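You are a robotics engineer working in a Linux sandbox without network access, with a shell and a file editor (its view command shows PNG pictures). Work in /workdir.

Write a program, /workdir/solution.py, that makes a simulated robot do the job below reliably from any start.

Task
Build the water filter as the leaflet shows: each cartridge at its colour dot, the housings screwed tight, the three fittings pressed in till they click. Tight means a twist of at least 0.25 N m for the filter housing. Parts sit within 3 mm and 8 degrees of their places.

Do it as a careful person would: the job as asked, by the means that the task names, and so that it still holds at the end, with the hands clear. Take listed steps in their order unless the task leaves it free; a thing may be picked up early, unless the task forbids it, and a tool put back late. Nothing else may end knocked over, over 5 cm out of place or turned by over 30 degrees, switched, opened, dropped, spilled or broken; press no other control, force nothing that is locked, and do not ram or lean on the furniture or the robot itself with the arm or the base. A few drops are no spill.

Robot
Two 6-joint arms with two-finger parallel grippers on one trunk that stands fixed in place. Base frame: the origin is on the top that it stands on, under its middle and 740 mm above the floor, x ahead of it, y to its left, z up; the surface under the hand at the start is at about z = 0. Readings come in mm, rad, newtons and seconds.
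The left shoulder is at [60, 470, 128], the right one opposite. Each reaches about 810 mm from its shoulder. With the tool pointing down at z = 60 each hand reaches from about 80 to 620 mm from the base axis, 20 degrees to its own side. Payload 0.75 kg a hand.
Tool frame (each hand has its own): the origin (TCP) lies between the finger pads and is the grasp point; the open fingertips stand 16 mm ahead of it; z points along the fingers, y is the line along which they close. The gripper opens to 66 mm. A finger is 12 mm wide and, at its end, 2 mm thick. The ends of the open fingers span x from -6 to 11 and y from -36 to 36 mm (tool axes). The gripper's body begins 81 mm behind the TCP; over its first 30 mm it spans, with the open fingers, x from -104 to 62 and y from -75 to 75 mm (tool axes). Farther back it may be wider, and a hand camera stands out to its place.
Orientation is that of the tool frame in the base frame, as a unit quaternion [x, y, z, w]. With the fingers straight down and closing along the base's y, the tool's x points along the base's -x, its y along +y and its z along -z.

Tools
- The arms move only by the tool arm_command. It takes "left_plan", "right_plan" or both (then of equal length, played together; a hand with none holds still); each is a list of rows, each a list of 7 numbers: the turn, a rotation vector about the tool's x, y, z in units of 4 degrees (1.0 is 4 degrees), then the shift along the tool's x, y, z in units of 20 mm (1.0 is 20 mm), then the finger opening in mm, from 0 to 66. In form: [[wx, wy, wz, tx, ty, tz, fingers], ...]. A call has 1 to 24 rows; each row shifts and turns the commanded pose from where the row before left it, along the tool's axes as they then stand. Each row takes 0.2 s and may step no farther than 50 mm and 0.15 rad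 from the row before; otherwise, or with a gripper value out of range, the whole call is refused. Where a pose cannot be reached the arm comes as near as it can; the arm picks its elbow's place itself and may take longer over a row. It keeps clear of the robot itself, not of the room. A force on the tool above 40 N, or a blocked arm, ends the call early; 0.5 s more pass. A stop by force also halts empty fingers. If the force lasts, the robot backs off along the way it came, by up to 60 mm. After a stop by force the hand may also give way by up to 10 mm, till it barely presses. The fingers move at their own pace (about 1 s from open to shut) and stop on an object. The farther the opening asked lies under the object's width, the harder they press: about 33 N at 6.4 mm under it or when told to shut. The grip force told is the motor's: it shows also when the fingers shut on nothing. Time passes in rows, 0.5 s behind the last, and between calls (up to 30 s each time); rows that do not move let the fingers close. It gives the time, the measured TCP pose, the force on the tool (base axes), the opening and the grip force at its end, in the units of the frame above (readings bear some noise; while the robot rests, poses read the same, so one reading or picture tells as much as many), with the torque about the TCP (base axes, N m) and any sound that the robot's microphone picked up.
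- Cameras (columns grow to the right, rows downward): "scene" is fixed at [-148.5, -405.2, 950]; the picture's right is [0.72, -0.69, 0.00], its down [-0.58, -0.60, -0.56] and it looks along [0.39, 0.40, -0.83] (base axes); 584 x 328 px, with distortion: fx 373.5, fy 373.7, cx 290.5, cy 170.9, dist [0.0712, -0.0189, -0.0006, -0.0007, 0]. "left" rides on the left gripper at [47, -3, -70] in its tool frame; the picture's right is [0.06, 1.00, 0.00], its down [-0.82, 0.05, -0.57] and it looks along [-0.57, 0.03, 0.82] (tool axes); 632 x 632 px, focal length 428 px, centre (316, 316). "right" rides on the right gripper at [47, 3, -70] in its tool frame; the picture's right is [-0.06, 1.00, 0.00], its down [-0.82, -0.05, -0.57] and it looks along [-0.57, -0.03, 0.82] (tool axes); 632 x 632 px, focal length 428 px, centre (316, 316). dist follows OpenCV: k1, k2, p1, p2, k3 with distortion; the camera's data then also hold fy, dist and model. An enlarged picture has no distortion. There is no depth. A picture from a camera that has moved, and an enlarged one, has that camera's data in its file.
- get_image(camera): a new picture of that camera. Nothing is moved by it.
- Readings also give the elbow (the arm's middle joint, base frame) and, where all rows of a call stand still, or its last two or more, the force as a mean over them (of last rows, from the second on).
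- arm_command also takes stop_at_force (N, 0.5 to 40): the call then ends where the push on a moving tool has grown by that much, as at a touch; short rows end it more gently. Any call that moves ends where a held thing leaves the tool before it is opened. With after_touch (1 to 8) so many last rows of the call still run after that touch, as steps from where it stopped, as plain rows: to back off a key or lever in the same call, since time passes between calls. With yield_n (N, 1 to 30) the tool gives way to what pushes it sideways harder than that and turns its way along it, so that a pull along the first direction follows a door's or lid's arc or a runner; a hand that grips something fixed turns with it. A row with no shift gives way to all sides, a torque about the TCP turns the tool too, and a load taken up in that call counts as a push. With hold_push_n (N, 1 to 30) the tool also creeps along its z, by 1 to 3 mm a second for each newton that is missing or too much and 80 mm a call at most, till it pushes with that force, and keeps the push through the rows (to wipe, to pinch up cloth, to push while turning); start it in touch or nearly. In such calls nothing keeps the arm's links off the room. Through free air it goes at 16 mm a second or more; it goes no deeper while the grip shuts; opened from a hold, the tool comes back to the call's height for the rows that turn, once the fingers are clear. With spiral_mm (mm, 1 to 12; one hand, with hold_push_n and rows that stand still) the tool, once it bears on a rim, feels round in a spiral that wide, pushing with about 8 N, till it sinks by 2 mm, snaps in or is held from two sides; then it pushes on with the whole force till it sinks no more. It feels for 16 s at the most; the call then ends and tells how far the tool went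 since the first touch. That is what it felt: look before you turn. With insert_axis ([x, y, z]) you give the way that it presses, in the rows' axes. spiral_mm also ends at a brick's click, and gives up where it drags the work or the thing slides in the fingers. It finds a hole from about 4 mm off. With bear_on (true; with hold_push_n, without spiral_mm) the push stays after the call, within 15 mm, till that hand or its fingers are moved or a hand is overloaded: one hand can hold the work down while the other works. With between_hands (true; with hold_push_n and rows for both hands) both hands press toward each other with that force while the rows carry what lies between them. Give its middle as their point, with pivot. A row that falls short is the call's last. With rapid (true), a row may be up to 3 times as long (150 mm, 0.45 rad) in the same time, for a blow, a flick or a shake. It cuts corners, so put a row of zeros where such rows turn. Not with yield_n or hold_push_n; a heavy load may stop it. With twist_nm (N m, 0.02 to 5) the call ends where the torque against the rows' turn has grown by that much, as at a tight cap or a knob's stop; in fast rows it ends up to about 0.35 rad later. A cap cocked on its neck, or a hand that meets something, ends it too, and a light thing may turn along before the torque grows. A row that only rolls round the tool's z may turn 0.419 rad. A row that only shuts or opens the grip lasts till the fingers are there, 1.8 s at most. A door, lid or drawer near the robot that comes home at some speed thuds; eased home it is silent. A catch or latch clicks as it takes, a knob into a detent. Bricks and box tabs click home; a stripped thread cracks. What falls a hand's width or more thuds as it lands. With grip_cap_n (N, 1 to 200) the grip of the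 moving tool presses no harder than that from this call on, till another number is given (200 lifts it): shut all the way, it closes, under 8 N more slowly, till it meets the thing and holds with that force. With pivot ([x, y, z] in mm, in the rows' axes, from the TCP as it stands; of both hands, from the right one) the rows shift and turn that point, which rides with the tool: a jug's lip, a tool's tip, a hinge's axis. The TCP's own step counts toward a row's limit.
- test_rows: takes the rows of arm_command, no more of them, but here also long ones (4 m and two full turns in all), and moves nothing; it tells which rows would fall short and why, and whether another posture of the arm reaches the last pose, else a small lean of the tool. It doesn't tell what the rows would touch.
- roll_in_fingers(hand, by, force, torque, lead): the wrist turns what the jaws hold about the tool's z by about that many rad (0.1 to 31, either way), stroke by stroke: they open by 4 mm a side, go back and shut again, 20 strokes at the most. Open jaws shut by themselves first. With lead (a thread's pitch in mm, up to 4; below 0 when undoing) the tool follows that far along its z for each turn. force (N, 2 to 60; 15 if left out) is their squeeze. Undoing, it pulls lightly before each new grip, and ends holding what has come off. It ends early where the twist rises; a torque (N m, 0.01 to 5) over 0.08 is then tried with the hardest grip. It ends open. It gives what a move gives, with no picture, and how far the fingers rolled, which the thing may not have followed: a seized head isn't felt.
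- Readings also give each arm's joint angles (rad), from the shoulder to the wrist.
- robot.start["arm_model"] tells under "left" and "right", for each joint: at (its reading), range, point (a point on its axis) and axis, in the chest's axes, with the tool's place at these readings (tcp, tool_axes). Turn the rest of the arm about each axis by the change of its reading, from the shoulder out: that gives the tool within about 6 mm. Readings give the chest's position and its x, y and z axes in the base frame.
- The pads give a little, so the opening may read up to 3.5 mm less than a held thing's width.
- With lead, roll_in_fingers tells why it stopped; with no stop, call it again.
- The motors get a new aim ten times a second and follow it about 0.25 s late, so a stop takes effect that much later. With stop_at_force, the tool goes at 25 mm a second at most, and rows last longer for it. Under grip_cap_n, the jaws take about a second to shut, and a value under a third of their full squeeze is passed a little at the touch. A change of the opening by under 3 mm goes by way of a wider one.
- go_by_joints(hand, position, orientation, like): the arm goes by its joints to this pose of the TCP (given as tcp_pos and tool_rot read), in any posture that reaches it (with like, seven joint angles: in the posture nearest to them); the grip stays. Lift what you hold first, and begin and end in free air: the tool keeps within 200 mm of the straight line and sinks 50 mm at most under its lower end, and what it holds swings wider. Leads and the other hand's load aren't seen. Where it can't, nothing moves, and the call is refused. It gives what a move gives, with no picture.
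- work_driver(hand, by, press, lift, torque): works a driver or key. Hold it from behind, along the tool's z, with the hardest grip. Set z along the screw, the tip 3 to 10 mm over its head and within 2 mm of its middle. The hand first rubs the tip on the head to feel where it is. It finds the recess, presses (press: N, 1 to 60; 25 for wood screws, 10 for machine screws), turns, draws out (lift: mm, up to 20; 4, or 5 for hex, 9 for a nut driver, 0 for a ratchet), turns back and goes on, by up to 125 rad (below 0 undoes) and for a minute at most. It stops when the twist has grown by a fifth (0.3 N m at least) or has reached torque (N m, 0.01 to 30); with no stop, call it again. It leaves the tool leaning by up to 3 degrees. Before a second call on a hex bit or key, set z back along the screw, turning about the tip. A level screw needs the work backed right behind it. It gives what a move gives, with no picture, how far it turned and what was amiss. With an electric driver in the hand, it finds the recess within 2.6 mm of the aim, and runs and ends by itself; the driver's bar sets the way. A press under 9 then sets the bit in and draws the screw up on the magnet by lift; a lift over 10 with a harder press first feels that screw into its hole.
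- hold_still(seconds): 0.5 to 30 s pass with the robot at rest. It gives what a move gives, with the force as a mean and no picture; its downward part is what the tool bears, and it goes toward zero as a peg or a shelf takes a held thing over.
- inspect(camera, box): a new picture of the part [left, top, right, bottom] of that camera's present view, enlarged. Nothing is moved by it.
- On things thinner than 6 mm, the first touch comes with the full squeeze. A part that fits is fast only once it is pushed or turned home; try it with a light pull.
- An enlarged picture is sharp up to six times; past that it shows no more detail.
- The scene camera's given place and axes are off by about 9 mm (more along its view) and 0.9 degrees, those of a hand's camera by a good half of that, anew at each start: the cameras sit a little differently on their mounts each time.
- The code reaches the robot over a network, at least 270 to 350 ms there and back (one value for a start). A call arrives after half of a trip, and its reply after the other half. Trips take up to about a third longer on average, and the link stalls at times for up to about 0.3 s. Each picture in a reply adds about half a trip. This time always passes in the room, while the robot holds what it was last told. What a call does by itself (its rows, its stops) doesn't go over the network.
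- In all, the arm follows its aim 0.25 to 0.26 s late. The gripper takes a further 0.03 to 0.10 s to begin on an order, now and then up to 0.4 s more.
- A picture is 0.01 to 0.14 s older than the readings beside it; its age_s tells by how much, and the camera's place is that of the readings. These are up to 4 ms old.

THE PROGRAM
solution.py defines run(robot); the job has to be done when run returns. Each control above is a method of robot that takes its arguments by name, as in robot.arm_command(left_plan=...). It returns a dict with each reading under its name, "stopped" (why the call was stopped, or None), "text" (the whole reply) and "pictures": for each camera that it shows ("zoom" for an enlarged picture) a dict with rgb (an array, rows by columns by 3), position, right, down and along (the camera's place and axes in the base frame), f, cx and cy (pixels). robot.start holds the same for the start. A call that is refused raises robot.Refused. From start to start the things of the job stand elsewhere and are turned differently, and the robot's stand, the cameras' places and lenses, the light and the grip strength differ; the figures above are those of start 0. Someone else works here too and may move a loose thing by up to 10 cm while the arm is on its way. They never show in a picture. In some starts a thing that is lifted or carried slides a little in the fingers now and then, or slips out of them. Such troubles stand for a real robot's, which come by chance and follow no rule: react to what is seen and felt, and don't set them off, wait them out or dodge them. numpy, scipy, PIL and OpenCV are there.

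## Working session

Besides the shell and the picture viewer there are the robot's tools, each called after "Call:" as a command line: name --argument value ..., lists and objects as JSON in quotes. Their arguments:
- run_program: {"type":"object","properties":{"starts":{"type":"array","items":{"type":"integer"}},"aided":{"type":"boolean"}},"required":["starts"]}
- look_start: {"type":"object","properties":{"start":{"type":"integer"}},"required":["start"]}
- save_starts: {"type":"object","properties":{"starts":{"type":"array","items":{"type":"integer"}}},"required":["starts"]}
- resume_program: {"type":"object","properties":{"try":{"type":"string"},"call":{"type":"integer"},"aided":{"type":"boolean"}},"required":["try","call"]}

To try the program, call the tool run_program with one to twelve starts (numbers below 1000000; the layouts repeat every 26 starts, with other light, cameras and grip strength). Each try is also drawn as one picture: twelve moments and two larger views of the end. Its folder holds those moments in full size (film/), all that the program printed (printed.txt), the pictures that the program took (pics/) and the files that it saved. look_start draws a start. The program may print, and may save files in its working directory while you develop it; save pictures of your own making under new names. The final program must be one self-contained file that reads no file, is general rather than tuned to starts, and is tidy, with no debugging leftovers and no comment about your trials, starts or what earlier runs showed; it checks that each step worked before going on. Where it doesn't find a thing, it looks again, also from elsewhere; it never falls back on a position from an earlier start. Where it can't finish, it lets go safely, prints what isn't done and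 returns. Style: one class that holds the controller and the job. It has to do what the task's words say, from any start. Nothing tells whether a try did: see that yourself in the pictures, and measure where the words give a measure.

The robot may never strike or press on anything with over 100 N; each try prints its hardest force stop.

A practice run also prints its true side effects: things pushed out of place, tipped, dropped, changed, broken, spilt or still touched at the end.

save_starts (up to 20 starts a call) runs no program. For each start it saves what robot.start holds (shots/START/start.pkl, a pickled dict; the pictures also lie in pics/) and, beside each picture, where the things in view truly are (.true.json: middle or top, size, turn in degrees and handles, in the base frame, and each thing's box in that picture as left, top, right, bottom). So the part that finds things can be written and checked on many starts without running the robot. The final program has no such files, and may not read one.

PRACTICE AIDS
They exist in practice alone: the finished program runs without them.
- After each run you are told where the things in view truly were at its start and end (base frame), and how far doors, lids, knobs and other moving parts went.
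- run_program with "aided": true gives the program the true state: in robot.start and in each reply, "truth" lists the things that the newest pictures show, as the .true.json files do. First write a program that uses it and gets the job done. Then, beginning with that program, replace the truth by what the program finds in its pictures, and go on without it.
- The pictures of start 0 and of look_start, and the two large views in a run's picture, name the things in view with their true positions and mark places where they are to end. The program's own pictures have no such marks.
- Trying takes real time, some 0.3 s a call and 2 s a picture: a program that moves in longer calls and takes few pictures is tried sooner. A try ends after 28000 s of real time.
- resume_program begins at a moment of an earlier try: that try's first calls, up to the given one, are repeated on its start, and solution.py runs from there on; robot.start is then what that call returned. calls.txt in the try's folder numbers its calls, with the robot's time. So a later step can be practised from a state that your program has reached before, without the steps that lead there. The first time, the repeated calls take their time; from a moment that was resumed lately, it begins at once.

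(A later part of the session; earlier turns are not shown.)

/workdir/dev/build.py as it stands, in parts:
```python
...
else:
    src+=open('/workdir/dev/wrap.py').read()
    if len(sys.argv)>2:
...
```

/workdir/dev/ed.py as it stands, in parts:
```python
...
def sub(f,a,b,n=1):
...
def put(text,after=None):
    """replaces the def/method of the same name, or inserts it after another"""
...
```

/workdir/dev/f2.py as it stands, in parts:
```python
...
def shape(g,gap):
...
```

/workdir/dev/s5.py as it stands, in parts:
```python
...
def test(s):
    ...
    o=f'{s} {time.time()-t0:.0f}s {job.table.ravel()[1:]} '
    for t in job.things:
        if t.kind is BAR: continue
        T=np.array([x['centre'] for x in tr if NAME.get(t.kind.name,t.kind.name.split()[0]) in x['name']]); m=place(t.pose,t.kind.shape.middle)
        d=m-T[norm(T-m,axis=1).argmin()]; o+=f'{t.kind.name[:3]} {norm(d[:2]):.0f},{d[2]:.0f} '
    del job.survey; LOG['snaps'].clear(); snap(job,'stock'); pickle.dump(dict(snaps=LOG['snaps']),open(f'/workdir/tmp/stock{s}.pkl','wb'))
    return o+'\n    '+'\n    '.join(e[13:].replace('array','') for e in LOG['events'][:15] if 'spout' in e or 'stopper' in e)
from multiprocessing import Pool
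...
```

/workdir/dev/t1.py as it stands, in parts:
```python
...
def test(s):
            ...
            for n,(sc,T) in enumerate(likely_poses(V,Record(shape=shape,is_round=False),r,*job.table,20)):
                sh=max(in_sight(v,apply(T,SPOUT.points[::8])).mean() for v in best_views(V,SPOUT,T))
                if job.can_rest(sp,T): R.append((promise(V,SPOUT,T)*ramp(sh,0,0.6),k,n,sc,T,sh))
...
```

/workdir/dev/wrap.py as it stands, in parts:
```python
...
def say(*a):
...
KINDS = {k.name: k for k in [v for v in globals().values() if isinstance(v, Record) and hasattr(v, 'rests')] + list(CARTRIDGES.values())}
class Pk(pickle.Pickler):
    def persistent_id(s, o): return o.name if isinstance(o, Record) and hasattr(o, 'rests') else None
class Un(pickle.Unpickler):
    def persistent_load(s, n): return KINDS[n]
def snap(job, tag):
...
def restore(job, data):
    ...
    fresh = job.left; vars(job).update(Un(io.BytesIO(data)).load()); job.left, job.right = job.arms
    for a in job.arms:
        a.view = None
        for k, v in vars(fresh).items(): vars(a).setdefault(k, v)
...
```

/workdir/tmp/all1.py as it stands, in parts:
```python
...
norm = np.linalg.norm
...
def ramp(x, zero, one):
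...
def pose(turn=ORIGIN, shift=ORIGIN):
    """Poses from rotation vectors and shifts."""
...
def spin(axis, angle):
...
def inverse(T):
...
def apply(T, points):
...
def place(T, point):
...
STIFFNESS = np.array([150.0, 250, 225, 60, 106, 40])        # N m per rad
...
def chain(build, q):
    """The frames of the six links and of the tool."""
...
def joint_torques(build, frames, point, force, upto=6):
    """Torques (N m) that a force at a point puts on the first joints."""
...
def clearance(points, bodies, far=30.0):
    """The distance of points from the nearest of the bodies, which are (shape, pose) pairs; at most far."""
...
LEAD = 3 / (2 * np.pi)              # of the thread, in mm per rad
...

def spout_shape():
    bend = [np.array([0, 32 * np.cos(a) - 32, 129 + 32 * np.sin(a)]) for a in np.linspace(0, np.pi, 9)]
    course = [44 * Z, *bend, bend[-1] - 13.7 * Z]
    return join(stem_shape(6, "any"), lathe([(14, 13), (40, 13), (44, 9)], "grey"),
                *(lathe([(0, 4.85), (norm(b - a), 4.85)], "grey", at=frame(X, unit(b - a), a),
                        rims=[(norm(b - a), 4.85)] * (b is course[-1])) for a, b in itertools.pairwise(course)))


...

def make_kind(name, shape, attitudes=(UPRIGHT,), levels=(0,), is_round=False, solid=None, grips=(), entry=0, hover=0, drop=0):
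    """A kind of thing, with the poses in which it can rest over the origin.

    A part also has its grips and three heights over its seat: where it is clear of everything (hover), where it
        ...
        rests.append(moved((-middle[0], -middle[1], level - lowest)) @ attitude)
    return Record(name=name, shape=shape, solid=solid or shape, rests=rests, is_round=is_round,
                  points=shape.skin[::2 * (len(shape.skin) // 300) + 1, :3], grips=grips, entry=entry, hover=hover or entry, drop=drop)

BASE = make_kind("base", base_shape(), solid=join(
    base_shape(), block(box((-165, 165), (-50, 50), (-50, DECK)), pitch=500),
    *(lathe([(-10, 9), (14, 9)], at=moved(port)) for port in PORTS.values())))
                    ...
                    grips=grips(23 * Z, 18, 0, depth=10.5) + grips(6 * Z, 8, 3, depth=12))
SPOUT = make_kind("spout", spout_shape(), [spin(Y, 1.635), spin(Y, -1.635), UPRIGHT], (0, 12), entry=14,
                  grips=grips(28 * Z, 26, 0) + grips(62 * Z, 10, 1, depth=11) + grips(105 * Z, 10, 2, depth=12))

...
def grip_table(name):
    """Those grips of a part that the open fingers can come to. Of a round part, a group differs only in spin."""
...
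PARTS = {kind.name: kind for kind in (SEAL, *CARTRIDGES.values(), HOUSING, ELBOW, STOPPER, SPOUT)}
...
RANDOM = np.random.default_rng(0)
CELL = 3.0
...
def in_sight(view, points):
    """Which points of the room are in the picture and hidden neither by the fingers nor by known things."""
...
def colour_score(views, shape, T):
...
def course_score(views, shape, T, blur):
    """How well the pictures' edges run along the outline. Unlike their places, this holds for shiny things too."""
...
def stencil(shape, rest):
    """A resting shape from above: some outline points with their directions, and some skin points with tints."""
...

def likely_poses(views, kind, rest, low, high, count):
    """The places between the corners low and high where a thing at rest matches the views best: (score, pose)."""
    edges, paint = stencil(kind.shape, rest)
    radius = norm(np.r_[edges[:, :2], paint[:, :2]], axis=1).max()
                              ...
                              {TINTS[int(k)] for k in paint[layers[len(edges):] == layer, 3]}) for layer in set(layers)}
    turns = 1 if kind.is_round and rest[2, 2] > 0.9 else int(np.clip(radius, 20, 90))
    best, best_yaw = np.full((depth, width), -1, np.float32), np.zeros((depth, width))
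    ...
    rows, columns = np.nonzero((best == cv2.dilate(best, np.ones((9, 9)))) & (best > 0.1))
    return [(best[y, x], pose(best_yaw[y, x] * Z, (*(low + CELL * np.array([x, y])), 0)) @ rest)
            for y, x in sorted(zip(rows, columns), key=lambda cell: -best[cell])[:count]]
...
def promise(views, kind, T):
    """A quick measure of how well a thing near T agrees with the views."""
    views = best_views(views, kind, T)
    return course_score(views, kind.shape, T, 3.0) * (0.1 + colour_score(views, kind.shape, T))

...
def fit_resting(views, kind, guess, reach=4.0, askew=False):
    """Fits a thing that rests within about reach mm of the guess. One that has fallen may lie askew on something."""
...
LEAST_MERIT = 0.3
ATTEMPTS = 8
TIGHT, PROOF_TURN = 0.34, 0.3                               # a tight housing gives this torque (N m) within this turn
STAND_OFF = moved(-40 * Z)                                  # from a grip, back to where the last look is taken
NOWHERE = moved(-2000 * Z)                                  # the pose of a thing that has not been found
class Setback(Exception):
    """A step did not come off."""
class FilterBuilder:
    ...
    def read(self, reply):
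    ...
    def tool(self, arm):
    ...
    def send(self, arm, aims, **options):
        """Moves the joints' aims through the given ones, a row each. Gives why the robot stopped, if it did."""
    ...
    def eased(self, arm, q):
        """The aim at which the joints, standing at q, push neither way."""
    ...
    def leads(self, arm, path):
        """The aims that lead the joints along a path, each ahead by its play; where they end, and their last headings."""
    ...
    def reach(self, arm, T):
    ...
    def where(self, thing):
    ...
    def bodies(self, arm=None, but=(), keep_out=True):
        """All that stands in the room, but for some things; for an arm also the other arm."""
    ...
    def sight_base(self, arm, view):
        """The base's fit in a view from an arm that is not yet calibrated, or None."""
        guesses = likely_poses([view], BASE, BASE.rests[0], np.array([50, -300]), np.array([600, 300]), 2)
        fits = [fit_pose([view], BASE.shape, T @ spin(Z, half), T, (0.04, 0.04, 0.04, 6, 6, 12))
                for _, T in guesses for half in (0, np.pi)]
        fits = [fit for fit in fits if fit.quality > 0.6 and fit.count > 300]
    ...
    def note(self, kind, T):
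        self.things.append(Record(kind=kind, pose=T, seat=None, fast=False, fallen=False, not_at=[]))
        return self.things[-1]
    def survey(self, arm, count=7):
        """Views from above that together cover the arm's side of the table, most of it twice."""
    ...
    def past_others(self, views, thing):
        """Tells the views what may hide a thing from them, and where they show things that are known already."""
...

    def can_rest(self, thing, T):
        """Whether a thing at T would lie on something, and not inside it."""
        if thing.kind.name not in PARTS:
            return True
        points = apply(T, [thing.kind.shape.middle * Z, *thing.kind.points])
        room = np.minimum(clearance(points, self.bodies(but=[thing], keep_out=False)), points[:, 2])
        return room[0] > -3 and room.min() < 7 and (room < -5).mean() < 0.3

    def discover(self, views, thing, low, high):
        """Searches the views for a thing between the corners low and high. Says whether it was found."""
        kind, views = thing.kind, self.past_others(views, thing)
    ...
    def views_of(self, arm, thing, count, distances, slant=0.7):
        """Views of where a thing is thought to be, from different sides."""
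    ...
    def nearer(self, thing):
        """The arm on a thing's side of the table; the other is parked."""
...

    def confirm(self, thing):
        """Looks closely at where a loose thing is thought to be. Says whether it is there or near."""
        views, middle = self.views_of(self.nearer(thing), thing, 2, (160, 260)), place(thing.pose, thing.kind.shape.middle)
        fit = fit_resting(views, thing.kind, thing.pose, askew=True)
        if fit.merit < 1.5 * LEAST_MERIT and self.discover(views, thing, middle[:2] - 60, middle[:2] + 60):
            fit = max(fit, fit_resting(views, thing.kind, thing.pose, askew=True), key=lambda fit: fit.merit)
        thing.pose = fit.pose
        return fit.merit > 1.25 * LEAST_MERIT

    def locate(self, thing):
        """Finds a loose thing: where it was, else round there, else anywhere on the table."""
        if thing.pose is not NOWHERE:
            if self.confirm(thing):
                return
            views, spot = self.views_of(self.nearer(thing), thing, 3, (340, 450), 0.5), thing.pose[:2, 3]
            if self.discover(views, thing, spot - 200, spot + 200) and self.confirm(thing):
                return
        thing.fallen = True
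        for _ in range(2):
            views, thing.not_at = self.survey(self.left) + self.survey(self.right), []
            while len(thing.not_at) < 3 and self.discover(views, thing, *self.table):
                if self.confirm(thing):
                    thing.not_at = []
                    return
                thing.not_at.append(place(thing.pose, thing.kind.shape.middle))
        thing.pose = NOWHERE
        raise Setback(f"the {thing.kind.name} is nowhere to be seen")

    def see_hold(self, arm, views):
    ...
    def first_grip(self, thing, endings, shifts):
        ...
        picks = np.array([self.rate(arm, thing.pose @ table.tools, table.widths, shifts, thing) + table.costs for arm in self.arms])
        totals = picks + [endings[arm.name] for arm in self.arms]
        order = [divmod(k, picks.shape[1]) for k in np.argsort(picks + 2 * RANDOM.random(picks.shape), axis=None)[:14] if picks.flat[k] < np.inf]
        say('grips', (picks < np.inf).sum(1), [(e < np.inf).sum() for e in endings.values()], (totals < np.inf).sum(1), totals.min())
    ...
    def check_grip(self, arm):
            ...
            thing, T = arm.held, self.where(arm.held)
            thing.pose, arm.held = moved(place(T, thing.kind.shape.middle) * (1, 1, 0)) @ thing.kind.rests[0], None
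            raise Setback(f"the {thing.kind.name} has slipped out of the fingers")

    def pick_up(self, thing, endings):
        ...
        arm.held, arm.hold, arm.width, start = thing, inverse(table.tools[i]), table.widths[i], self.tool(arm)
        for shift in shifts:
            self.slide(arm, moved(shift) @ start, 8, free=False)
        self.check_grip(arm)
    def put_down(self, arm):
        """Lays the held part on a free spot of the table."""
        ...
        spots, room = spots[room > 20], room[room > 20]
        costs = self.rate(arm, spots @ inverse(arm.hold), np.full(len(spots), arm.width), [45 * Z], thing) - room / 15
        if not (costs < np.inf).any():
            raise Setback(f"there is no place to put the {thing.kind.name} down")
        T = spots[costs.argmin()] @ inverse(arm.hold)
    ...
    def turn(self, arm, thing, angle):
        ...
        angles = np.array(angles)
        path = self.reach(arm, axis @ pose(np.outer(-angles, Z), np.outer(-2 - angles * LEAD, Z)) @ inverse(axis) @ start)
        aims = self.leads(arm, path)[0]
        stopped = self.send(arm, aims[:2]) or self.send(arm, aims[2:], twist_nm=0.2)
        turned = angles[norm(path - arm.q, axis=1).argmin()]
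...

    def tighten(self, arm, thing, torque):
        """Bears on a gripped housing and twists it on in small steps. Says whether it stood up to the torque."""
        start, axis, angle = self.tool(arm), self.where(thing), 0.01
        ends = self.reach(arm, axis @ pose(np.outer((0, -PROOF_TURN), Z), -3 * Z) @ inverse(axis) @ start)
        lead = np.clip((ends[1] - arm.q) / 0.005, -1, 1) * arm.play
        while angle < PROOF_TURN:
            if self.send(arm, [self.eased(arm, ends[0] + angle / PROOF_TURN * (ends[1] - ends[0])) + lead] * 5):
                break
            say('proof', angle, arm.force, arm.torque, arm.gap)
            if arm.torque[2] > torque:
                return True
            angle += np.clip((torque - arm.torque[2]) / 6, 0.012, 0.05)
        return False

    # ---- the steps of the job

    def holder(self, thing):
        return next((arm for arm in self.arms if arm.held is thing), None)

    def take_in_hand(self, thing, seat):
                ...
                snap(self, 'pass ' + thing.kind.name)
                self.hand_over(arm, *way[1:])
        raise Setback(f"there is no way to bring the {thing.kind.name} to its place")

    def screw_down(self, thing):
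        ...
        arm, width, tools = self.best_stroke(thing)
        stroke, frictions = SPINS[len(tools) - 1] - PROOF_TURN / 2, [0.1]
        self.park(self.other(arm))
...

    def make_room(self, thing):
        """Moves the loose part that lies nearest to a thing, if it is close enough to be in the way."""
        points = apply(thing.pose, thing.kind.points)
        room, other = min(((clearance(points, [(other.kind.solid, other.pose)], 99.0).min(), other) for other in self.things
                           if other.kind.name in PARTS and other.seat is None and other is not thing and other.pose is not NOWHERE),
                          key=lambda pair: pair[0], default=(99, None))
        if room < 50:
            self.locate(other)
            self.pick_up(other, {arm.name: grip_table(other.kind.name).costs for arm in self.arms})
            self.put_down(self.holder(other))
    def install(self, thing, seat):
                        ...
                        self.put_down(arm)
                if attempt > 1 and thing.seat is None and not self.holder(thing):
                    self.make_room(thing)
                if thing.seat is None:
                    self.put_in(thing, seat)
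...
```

```bash
cd /workdir/dev; python - <<'E'
from ed import *
put('''
def bearing(build, q, force):
    """How far the joints' aims must lie from q for the tool to bear down with a force."""
    frames = chain(build, q)
    return joint_torques(build, frames, frames[-1][..., :3, 3], -force * Z) / STIFFNESS
''',after='sag')
sub('h_',"np.outer(-2 - angles * LEAD, Z))","np.outer(-angles * LEAD, Z))")
sub('h_',"        aims = self.leads(arm, path)[0]\n        stopped = self.send(arm, aims[:2]) or self.send(arm, aims[2:], twist_nm=0.2)",
 "        aims = self.leads(arm, path)[0][1:] + bearing(arm.build, path, 8)\n        stopped = self.send(arm, aims[[0, 0]]) or self.send(arm, aims[1:], twist_nm=0.2)")
put('''
    def twisting(self, arm):
        """The torque with which the hand twists clockwise, seen from above, with the friction of its own joints."""
        return arm.torque @ arm.reading[:3, :3] @ self.tool(arm)[2, :3]
''',after='turn')
put('''
    def tighten(self, arm, thing, torque):
        """Twists a gripped housing on in small steps. Says whether it stood up to the torque.

        The hand bears on the housing meanwhile, or the base would turn along.
        """
        start, axis, angle = self.tool(arm), self.where(thing), 0.01
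        ends = self.reach(arm, axis @ spin(Z, np.array([0, -PROOF_TURN])) @ inverse(axis) @ start)
        lead = np.clip((ends[1] - arm.q) / 0.005, -1, 1) * arm.play
        while angle < PROOF_TURN:
            q = ends[0] + angle / PROOF_TURN * (ends[1] - ends[0])
            if self.send(arm, [self.eased(arm, q) + lead + bearing(arm.build, q, 11 + 50 * angle)] * 5):
                break
            say('proof', angle, arm.force, arm.torque, self.twisting(arm))
            if self.twisting(arm) > torque:
                return True
            angle += np.clip((torque - self.twisting(arm)) / 9, 0.01, 0.035)
        return False
''')
sub('e_',"TIGHT, PROOF_TURN = 0.34, 0.3 ","TIGHT, PROOF_TURN = 0.38, 0.2 ")
sub('i_',"SPINS[len(tools) - 1] - PROOF_TURN / 2","SPINS[len(tools) - 1] - PROOF_TURN")
sub('i_',"arm.torque[2]","self.twisting(arm)",2)
# search cues
sub('c_',"def spout_shape():\n    bend = [np.array([0, 32 * np.cos(a) - 32, 129 + 32 * np.sin(a)]) for a in np.linspace(0, np.pi, 9)]\n    course = [44 * Z, *bend, bend[-1] - 13.7 * Z]\n",
 "def spout_shape(hook=True):\n    bend = [np.array([0, 32 * np.cos(a) - 32, 129 + 32 * np.sin(a)]) for a in np.linspace(0, np.pi, 9)]\n    course = [44 * Z, *bend, bend[-1] - 13.7 * Z] if hook else [44 * Z, 85 * Z]\n")
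sub('c_',"* (b is course[-1]))","* (hook and b is course[-1]))")
sub('c_',"solid=None, grips=(), entry=0, hover=0, drop=0):","solid=None, cue=None, grips=(),\n              entry=0, hover=0, drop=0):")
sub('c_','''    """A kind of thing, with the poses in which it can rest over the origin.
''','''    """A kind of thing, with the poses in which it can rest over the origin; cue is a piece that may show alone.
''')
sub('c_',"rests=rests, is_round=is_round,","rests=rests, is_round=is_round,\n                  cues=[shape, cue] if cue else [shape],")
sub('c_',"UPRIGHT], (0, 12), entry=14,","UPRIGHT], (0, 12), entry=14,\n                  cue=spout_shape(hook=False),")
put('''
def shown(views, kind, T):
    """How fully the best of the views show a thing at T: 1 where it is enough to know the thing by."""
    points = apply(T, RANDOM.permutation(kind.points)[:40])
    return ramp(max(in_sight(view, points).mean() for view in views), 0, 0.5)
''',after='best_views')
sub('d_',"return course_score(views, kind.shape, T, 3.0) * (0.1 + colour_score(views, kind.shape, T))","return course_score(views, kind.shape, T, 3.0) * (0.1 + colour_score(views, kind.shape, T)) * shown(views, kind, T)")
put('''
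    def can_rest(self, thing, T):
        """Whether a thing at T would lie on something, and not inside it."""
        if thing.kind.name not in PARTS:
            return True
        middle = place(T, thing.kind.shape.middle * Z)
        points = np.r_[[middle, middle + 10 * Z], apply(T, thing.kind.points)]
        room = np.minimum(clearance(points, self.bodies(but=[thing], keep_out=False)), points[:, 2])
        return room[0] > -3 and room[1] > -6 and room.min() < 7 and (room < -5).mean() < 0.3
''')
put('''
    def discover(self, views, thing, low, high, least=LEAST_MERIT):
        """Searches the views for a thing between the corners low and high. Says whether it was found."""
        kind, views = thing.kind, self.past_others(views, thing)
        low = np.maximum(low, self.table[0])
        high = np.maximum(np.minimum(high, self.table[1]), low + 30)
        taken = [self.where(other) for other in self.things if other.kind is kind and other is not thing] + thing.not_at

        def possible(T):
            return self.can_rest(thing, T) and all(
                norm(place(T - other, kind.shape.middle)) > 0.8 * min(np.ptp(kind.points[:, :2], axis=0)) for other in taken)

        guesses = [T for cue, rest in itertools.product(kind.cues, kind.rests)
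                   for T in likely_poses(views, cue, kind.is_round, rest, low, high, 7 * len(kind.cues)) if possible(T)]
        guesses.sort(key=lambda T: -promise(views, kind, T))
        fits = [fit_resting(views, kind, T, askew=thing.fallen) for T in guesses[:6]]
        merits = [fit.merit * shown(views, kind, fit.pose) * possible(fit.pose) for fit in fits]
        say('discover', kind.name, [(round(merits[k], 2), place(fits[k].pose, kind.shape.middle).round()) for k in np.argsort(merits)[::-1][:3]])
        if max(merits, default=0) > least:
            thing.pose = fits[np.argmax(merits)].pose
        return max(merits, default=0) > least
''')
sub('d_',"def likely_poses(views, kind, rest, low, high, count):","def likely_poses(views, shape, is_round, rest, low, high, count):")
sub('d_','''The places between the corners low and high where a thing at rest matches the views best: (score, pose)."""
    edges, paint = stencil(kind.shape, rest)''','''The poses between the corners low and high in which a shape at rest matches the views best."""
    edges, paint = stencil(shape, rest)''')
sub('d_',"turns = 1 if kind.is_round and","turns = 1 if is_round and")
sub('d_',"[(best[y, x], pose(best_yaw[y, x] * Z, (*(low + CELL * np.array([x, y])), 0)) @ rest)","[pose(best_yaw[y, x] * Z, (*(low + CELL * np.array([x, y])), 0)) @ rest")
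sub('f_',"likely_poses([view], BASE, BASE.rests[0]","likely_poses([view], BASE.shape, False, BASE.rests[0]")
sub('f_',"for _, T in guesses for half","for T in guesses for half")
put('''
    def neighbours(self, thing, within):
        """The other loose parts that lie within some distance of a thing, the nearest first."""
        others = [other for other in self.things if other.kind.name in PARTS and other is not thing
                  and other.seat is None and other.pose is not NOWHERE and not self.holder(other)]
        rooms = [clearance(apply(thing.pose, thing.kind.points), [(other.kind.solid, other.pose)], within).min()
                 for other in others]
        return [others[k] for k in np.argsort(rooms) if rooms[k] < within]
''',after='nearer')
put('''
    def confirm(self, thing):
        """Looks closely at where a loose thing is thought to be, and at its neighbours. Says whether it is there."""
        views, spot = self.views_of(self.nearer(thing), thing, 2, (160, 260)), place(thing.pose, thing.kind.shape.middle)[:2]
        for other in self.neighbours(thing, 40.0):
            fit = fit_resting(self.past_others(views, other), other.kind, other.pose, askew=True)
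            if fit.merit * shown(views, other.kind, fit.pose) > 1.5 * LEAST_MERIT:
                other.pose = fit.pose
        fit = fit_resting(self.past_others(views, thing), thing.kind, thing.pose, askew=True)
        if fit.merit < 1.5 * LEAST_MERIT and self.discover(views, thing, spot - 60, spot + 60, LEAST_MERIT / 2):
            fit = max(fit, fit_resting(views, thing.kind, thing.pose, askew=True), key=lambda fit: fit.merit)
        thing.pose = fit.pose
        return fit.merit * shown(views, thing.kind, fit.pose) > 1.25 * LEAST_MERIT
''')
put('''
    def locate(self, thing):
        """Finds a loose thing: where it was, else round there, else anywhere on the table."""
        if thing.pose is not NOWHERE:
            if self.confirm(thing):
                return
            views, spot = self.views_of(self.nearer(thing), thing, 3, (340, 450), 0.5), thing.pose[:2, 3]
            if self.discover(views, thing, spot - 200, spot + 200) and self.confirm(thing):
                return
        views, thing.fallen = self.survey(self.left) + self.survey(self.right), True
        for _ in range(3):
            if self.discover(views, thing, *self.table, LEAST_MERIT / 3):
                thing.not_at.append(thing.pose)
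                if self.confirm(thing):
                    del thing.not_at[-1]
                    return
        thing.pose, thing.not_at = NOWHERE, []
        raise Setback(f"the {thing.kind.name} is nowhere to be seen")
''')
sub('f_','''                thing.not_at.append(thing.pose)
                if self.confirm(thing):
                    del thing.not_at[-1]
                    return
''','''                guess = thing.pose
                if self.confirm(thing):
                    return
                thing.not_at.append(guess)
''')
put('''
    def make_room(self, thing):
        """Moves a loose part that is in the way of a thing, or the spout, which may lie over one that does not show."""
        hiders = [other for other in self.things if other.kind is SPOUT and other is not thing and other.seat is None]
        for other in (hiders if thing.pose is NOWHERE else self.neighbours(thing, 50.0))[:1]:
            self.locate(other)
            self.pick_up(other, {arm.name: grip_table(other.kind.name).costs for arm in self.arms})
            self.put_down(self.holder(other))
''')
sub('i_',"                if attempt > 1 and thing.seat is None and not self.holder(thing):\n                    self.make_room(thing)\n",
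'''                if thing.seat is None and not self.holder(thing):
                    if attempt in (2, 5):
                        self.make_room(thing)
                    if attempt == 4 and not thing.handled:
                        thing.pose, thing.not_at = NOWHERE, [thing.pose]
''')
sub('f_',"fast=False, fallen=False, not_at=[])","fast=False, fallen=False, handled=False, not_at=[])")
sub('h_',"        for shift in shifts:\n","        thing.handled, thing.not_at = True, []\n        for shift in shifts:\n")
sub('h_',"@ thing.kind.rests[0], None\n","@ thing.kind.rests[0], None\n            thing.fallen = True\n")
sub('g_',"        totals = picks + [endings[arm.name] for arm in self.arms]\n","        totals = picks + np.minimum([endings[arm.name] for arm in self.arms], 60)\n")
sub('i_','''                self.hand_over(arm, *way[1:])
        raise''','''                self.hand_over(arm, *way[1:])
        self.put_down(self.holder(thing))
        raise''')
sub('h_',"[45 * Z], thing) - room / 15\n","[45 * Z], thing)\n        costs += abs(spots[:, 1, 3]) / 150 - room / 15\n")
E
python build.py m6.py; python lint.py; python - <<'E'
import re
s=open('/workdir/dev/wrap.py').read()
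s=s.replace("    def persistent_id(s, o): return o.name if","    def persistent_id(s, o): return 'NOWHERE' if o is NOWHERE else o.name if").replace("return KINDS[n]","return NOWHERE if n == 'NOWHERE' else KINDS[n]")
s=s.replace("    for a in job.arms:\n        a.view = None","    for t in job.things:\n        vars(t).setdefault('handled', False); t.not_at = []\n        if t.pose[2, 3] < -1000: t.pose = NOWHERE\n    for a in job.arms:\n        a.view = None")
open('/workdir/dev/wrap.py','w').write(s)
E
sed -i 's/\[:15\] if/[:15] if "discover" in e and ("seal" in e or/; s/or .stopper. in e)/or "stopper" in e))/' s5.py; sed -i 's/"seal" in e or //' s5.py; python s5.py 8 13 17 25 | tr -s ' ' | cut -c1-230
```

```text
1916 lines
8 67s [-589. 733. 608.] bas 7,0 lea 6,-1 boa 11,-2 boa 4,1 hou 5,-1 hou 5,-0 hou 5,-1 ora 12,0 bla 11,1 gre 10,-1 sea 9,-1 sea 11,-1 sea 10,-1 elb 5,-0 spo 8,2 sto 515,-1993 
 spout [(0.61, ([481., -46., 15.])), (0.54, ([535., -56., 18.])), (0.51, ([482., -48., 12.]))]
 stopper [(0.1, ([495., -50., 16.])), (0.09, ([506., -43., 9.])), (0.05, ([505., -49., 29.]))]
13 67s [-592. 736. 605.] bas 2,0 lea 1,1 boa 3,-4 boa 1,2 hou 2,-1 hou 2,-2 hou 1,-2 ora 3,-2 bla 3,-2 gre 4,-2 sea 1,-1 sea 2,-1 sea 2,-1 elb 3,-0 spo 1,0 sto 2,-2 
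 spout [(0.51, ([ 616., -179., 11.])), (0.42, ([ 669., -198., 12.])), (0.33, ([522., 189., 13.]))]
 stopper [(0.69, ([ 204., -378., 14.])), (0.1, ([ 200., -374., 9.])), (0.1, ([ 206., -385., 9.]))]
17 69s [-589. 745. 605.] bas 4,0 lea 6,1 boa 3,-4 boa 5,0 hou 4,-0 hou 3,-1 hou 4,-1 ora 3,-0 bla 3,-2 gre 4,-1 sea 4,-1 sea 3,-1 sea 4,-1 elb 4,-0 spo 5,-2 sto 4,-1 
 spout [(0.4, ([ 240., -431., 17.])), (0.37, ([ 241., -429., 15.])), (0.36, ([ 241., -429., 13.]))]
 stopper [(0.64, ([468., -99., 15.])), (0.13, ([469., -99., 9.])), (0.0, ([ 362., -136., 29.]))]
25 67s [-589. 745. 608.] bas 4,0 lea 7,1 boa 4,-2 boa 5,1 hou 4,-1 hou 4,-0 hou 4,-0 ora 4,0 bla 4,-1 gre 4,-1 sea 4,-1 sea 4,-1 sea 4,-1 elb 5,-1 spo 4,-0 sto 4,-2 
 spout [(0.6, ([ 368., -498., 10.])), (0.6, ([ 368., -498., 10.])), (0.56, ([ 368., -498., 14.]))]
 stopper [(0.81, ([ 257., -109., 14.])), (0.11, ([482., 137., 30.])), (0.09, ([ 260., -112., 10.]))]
```

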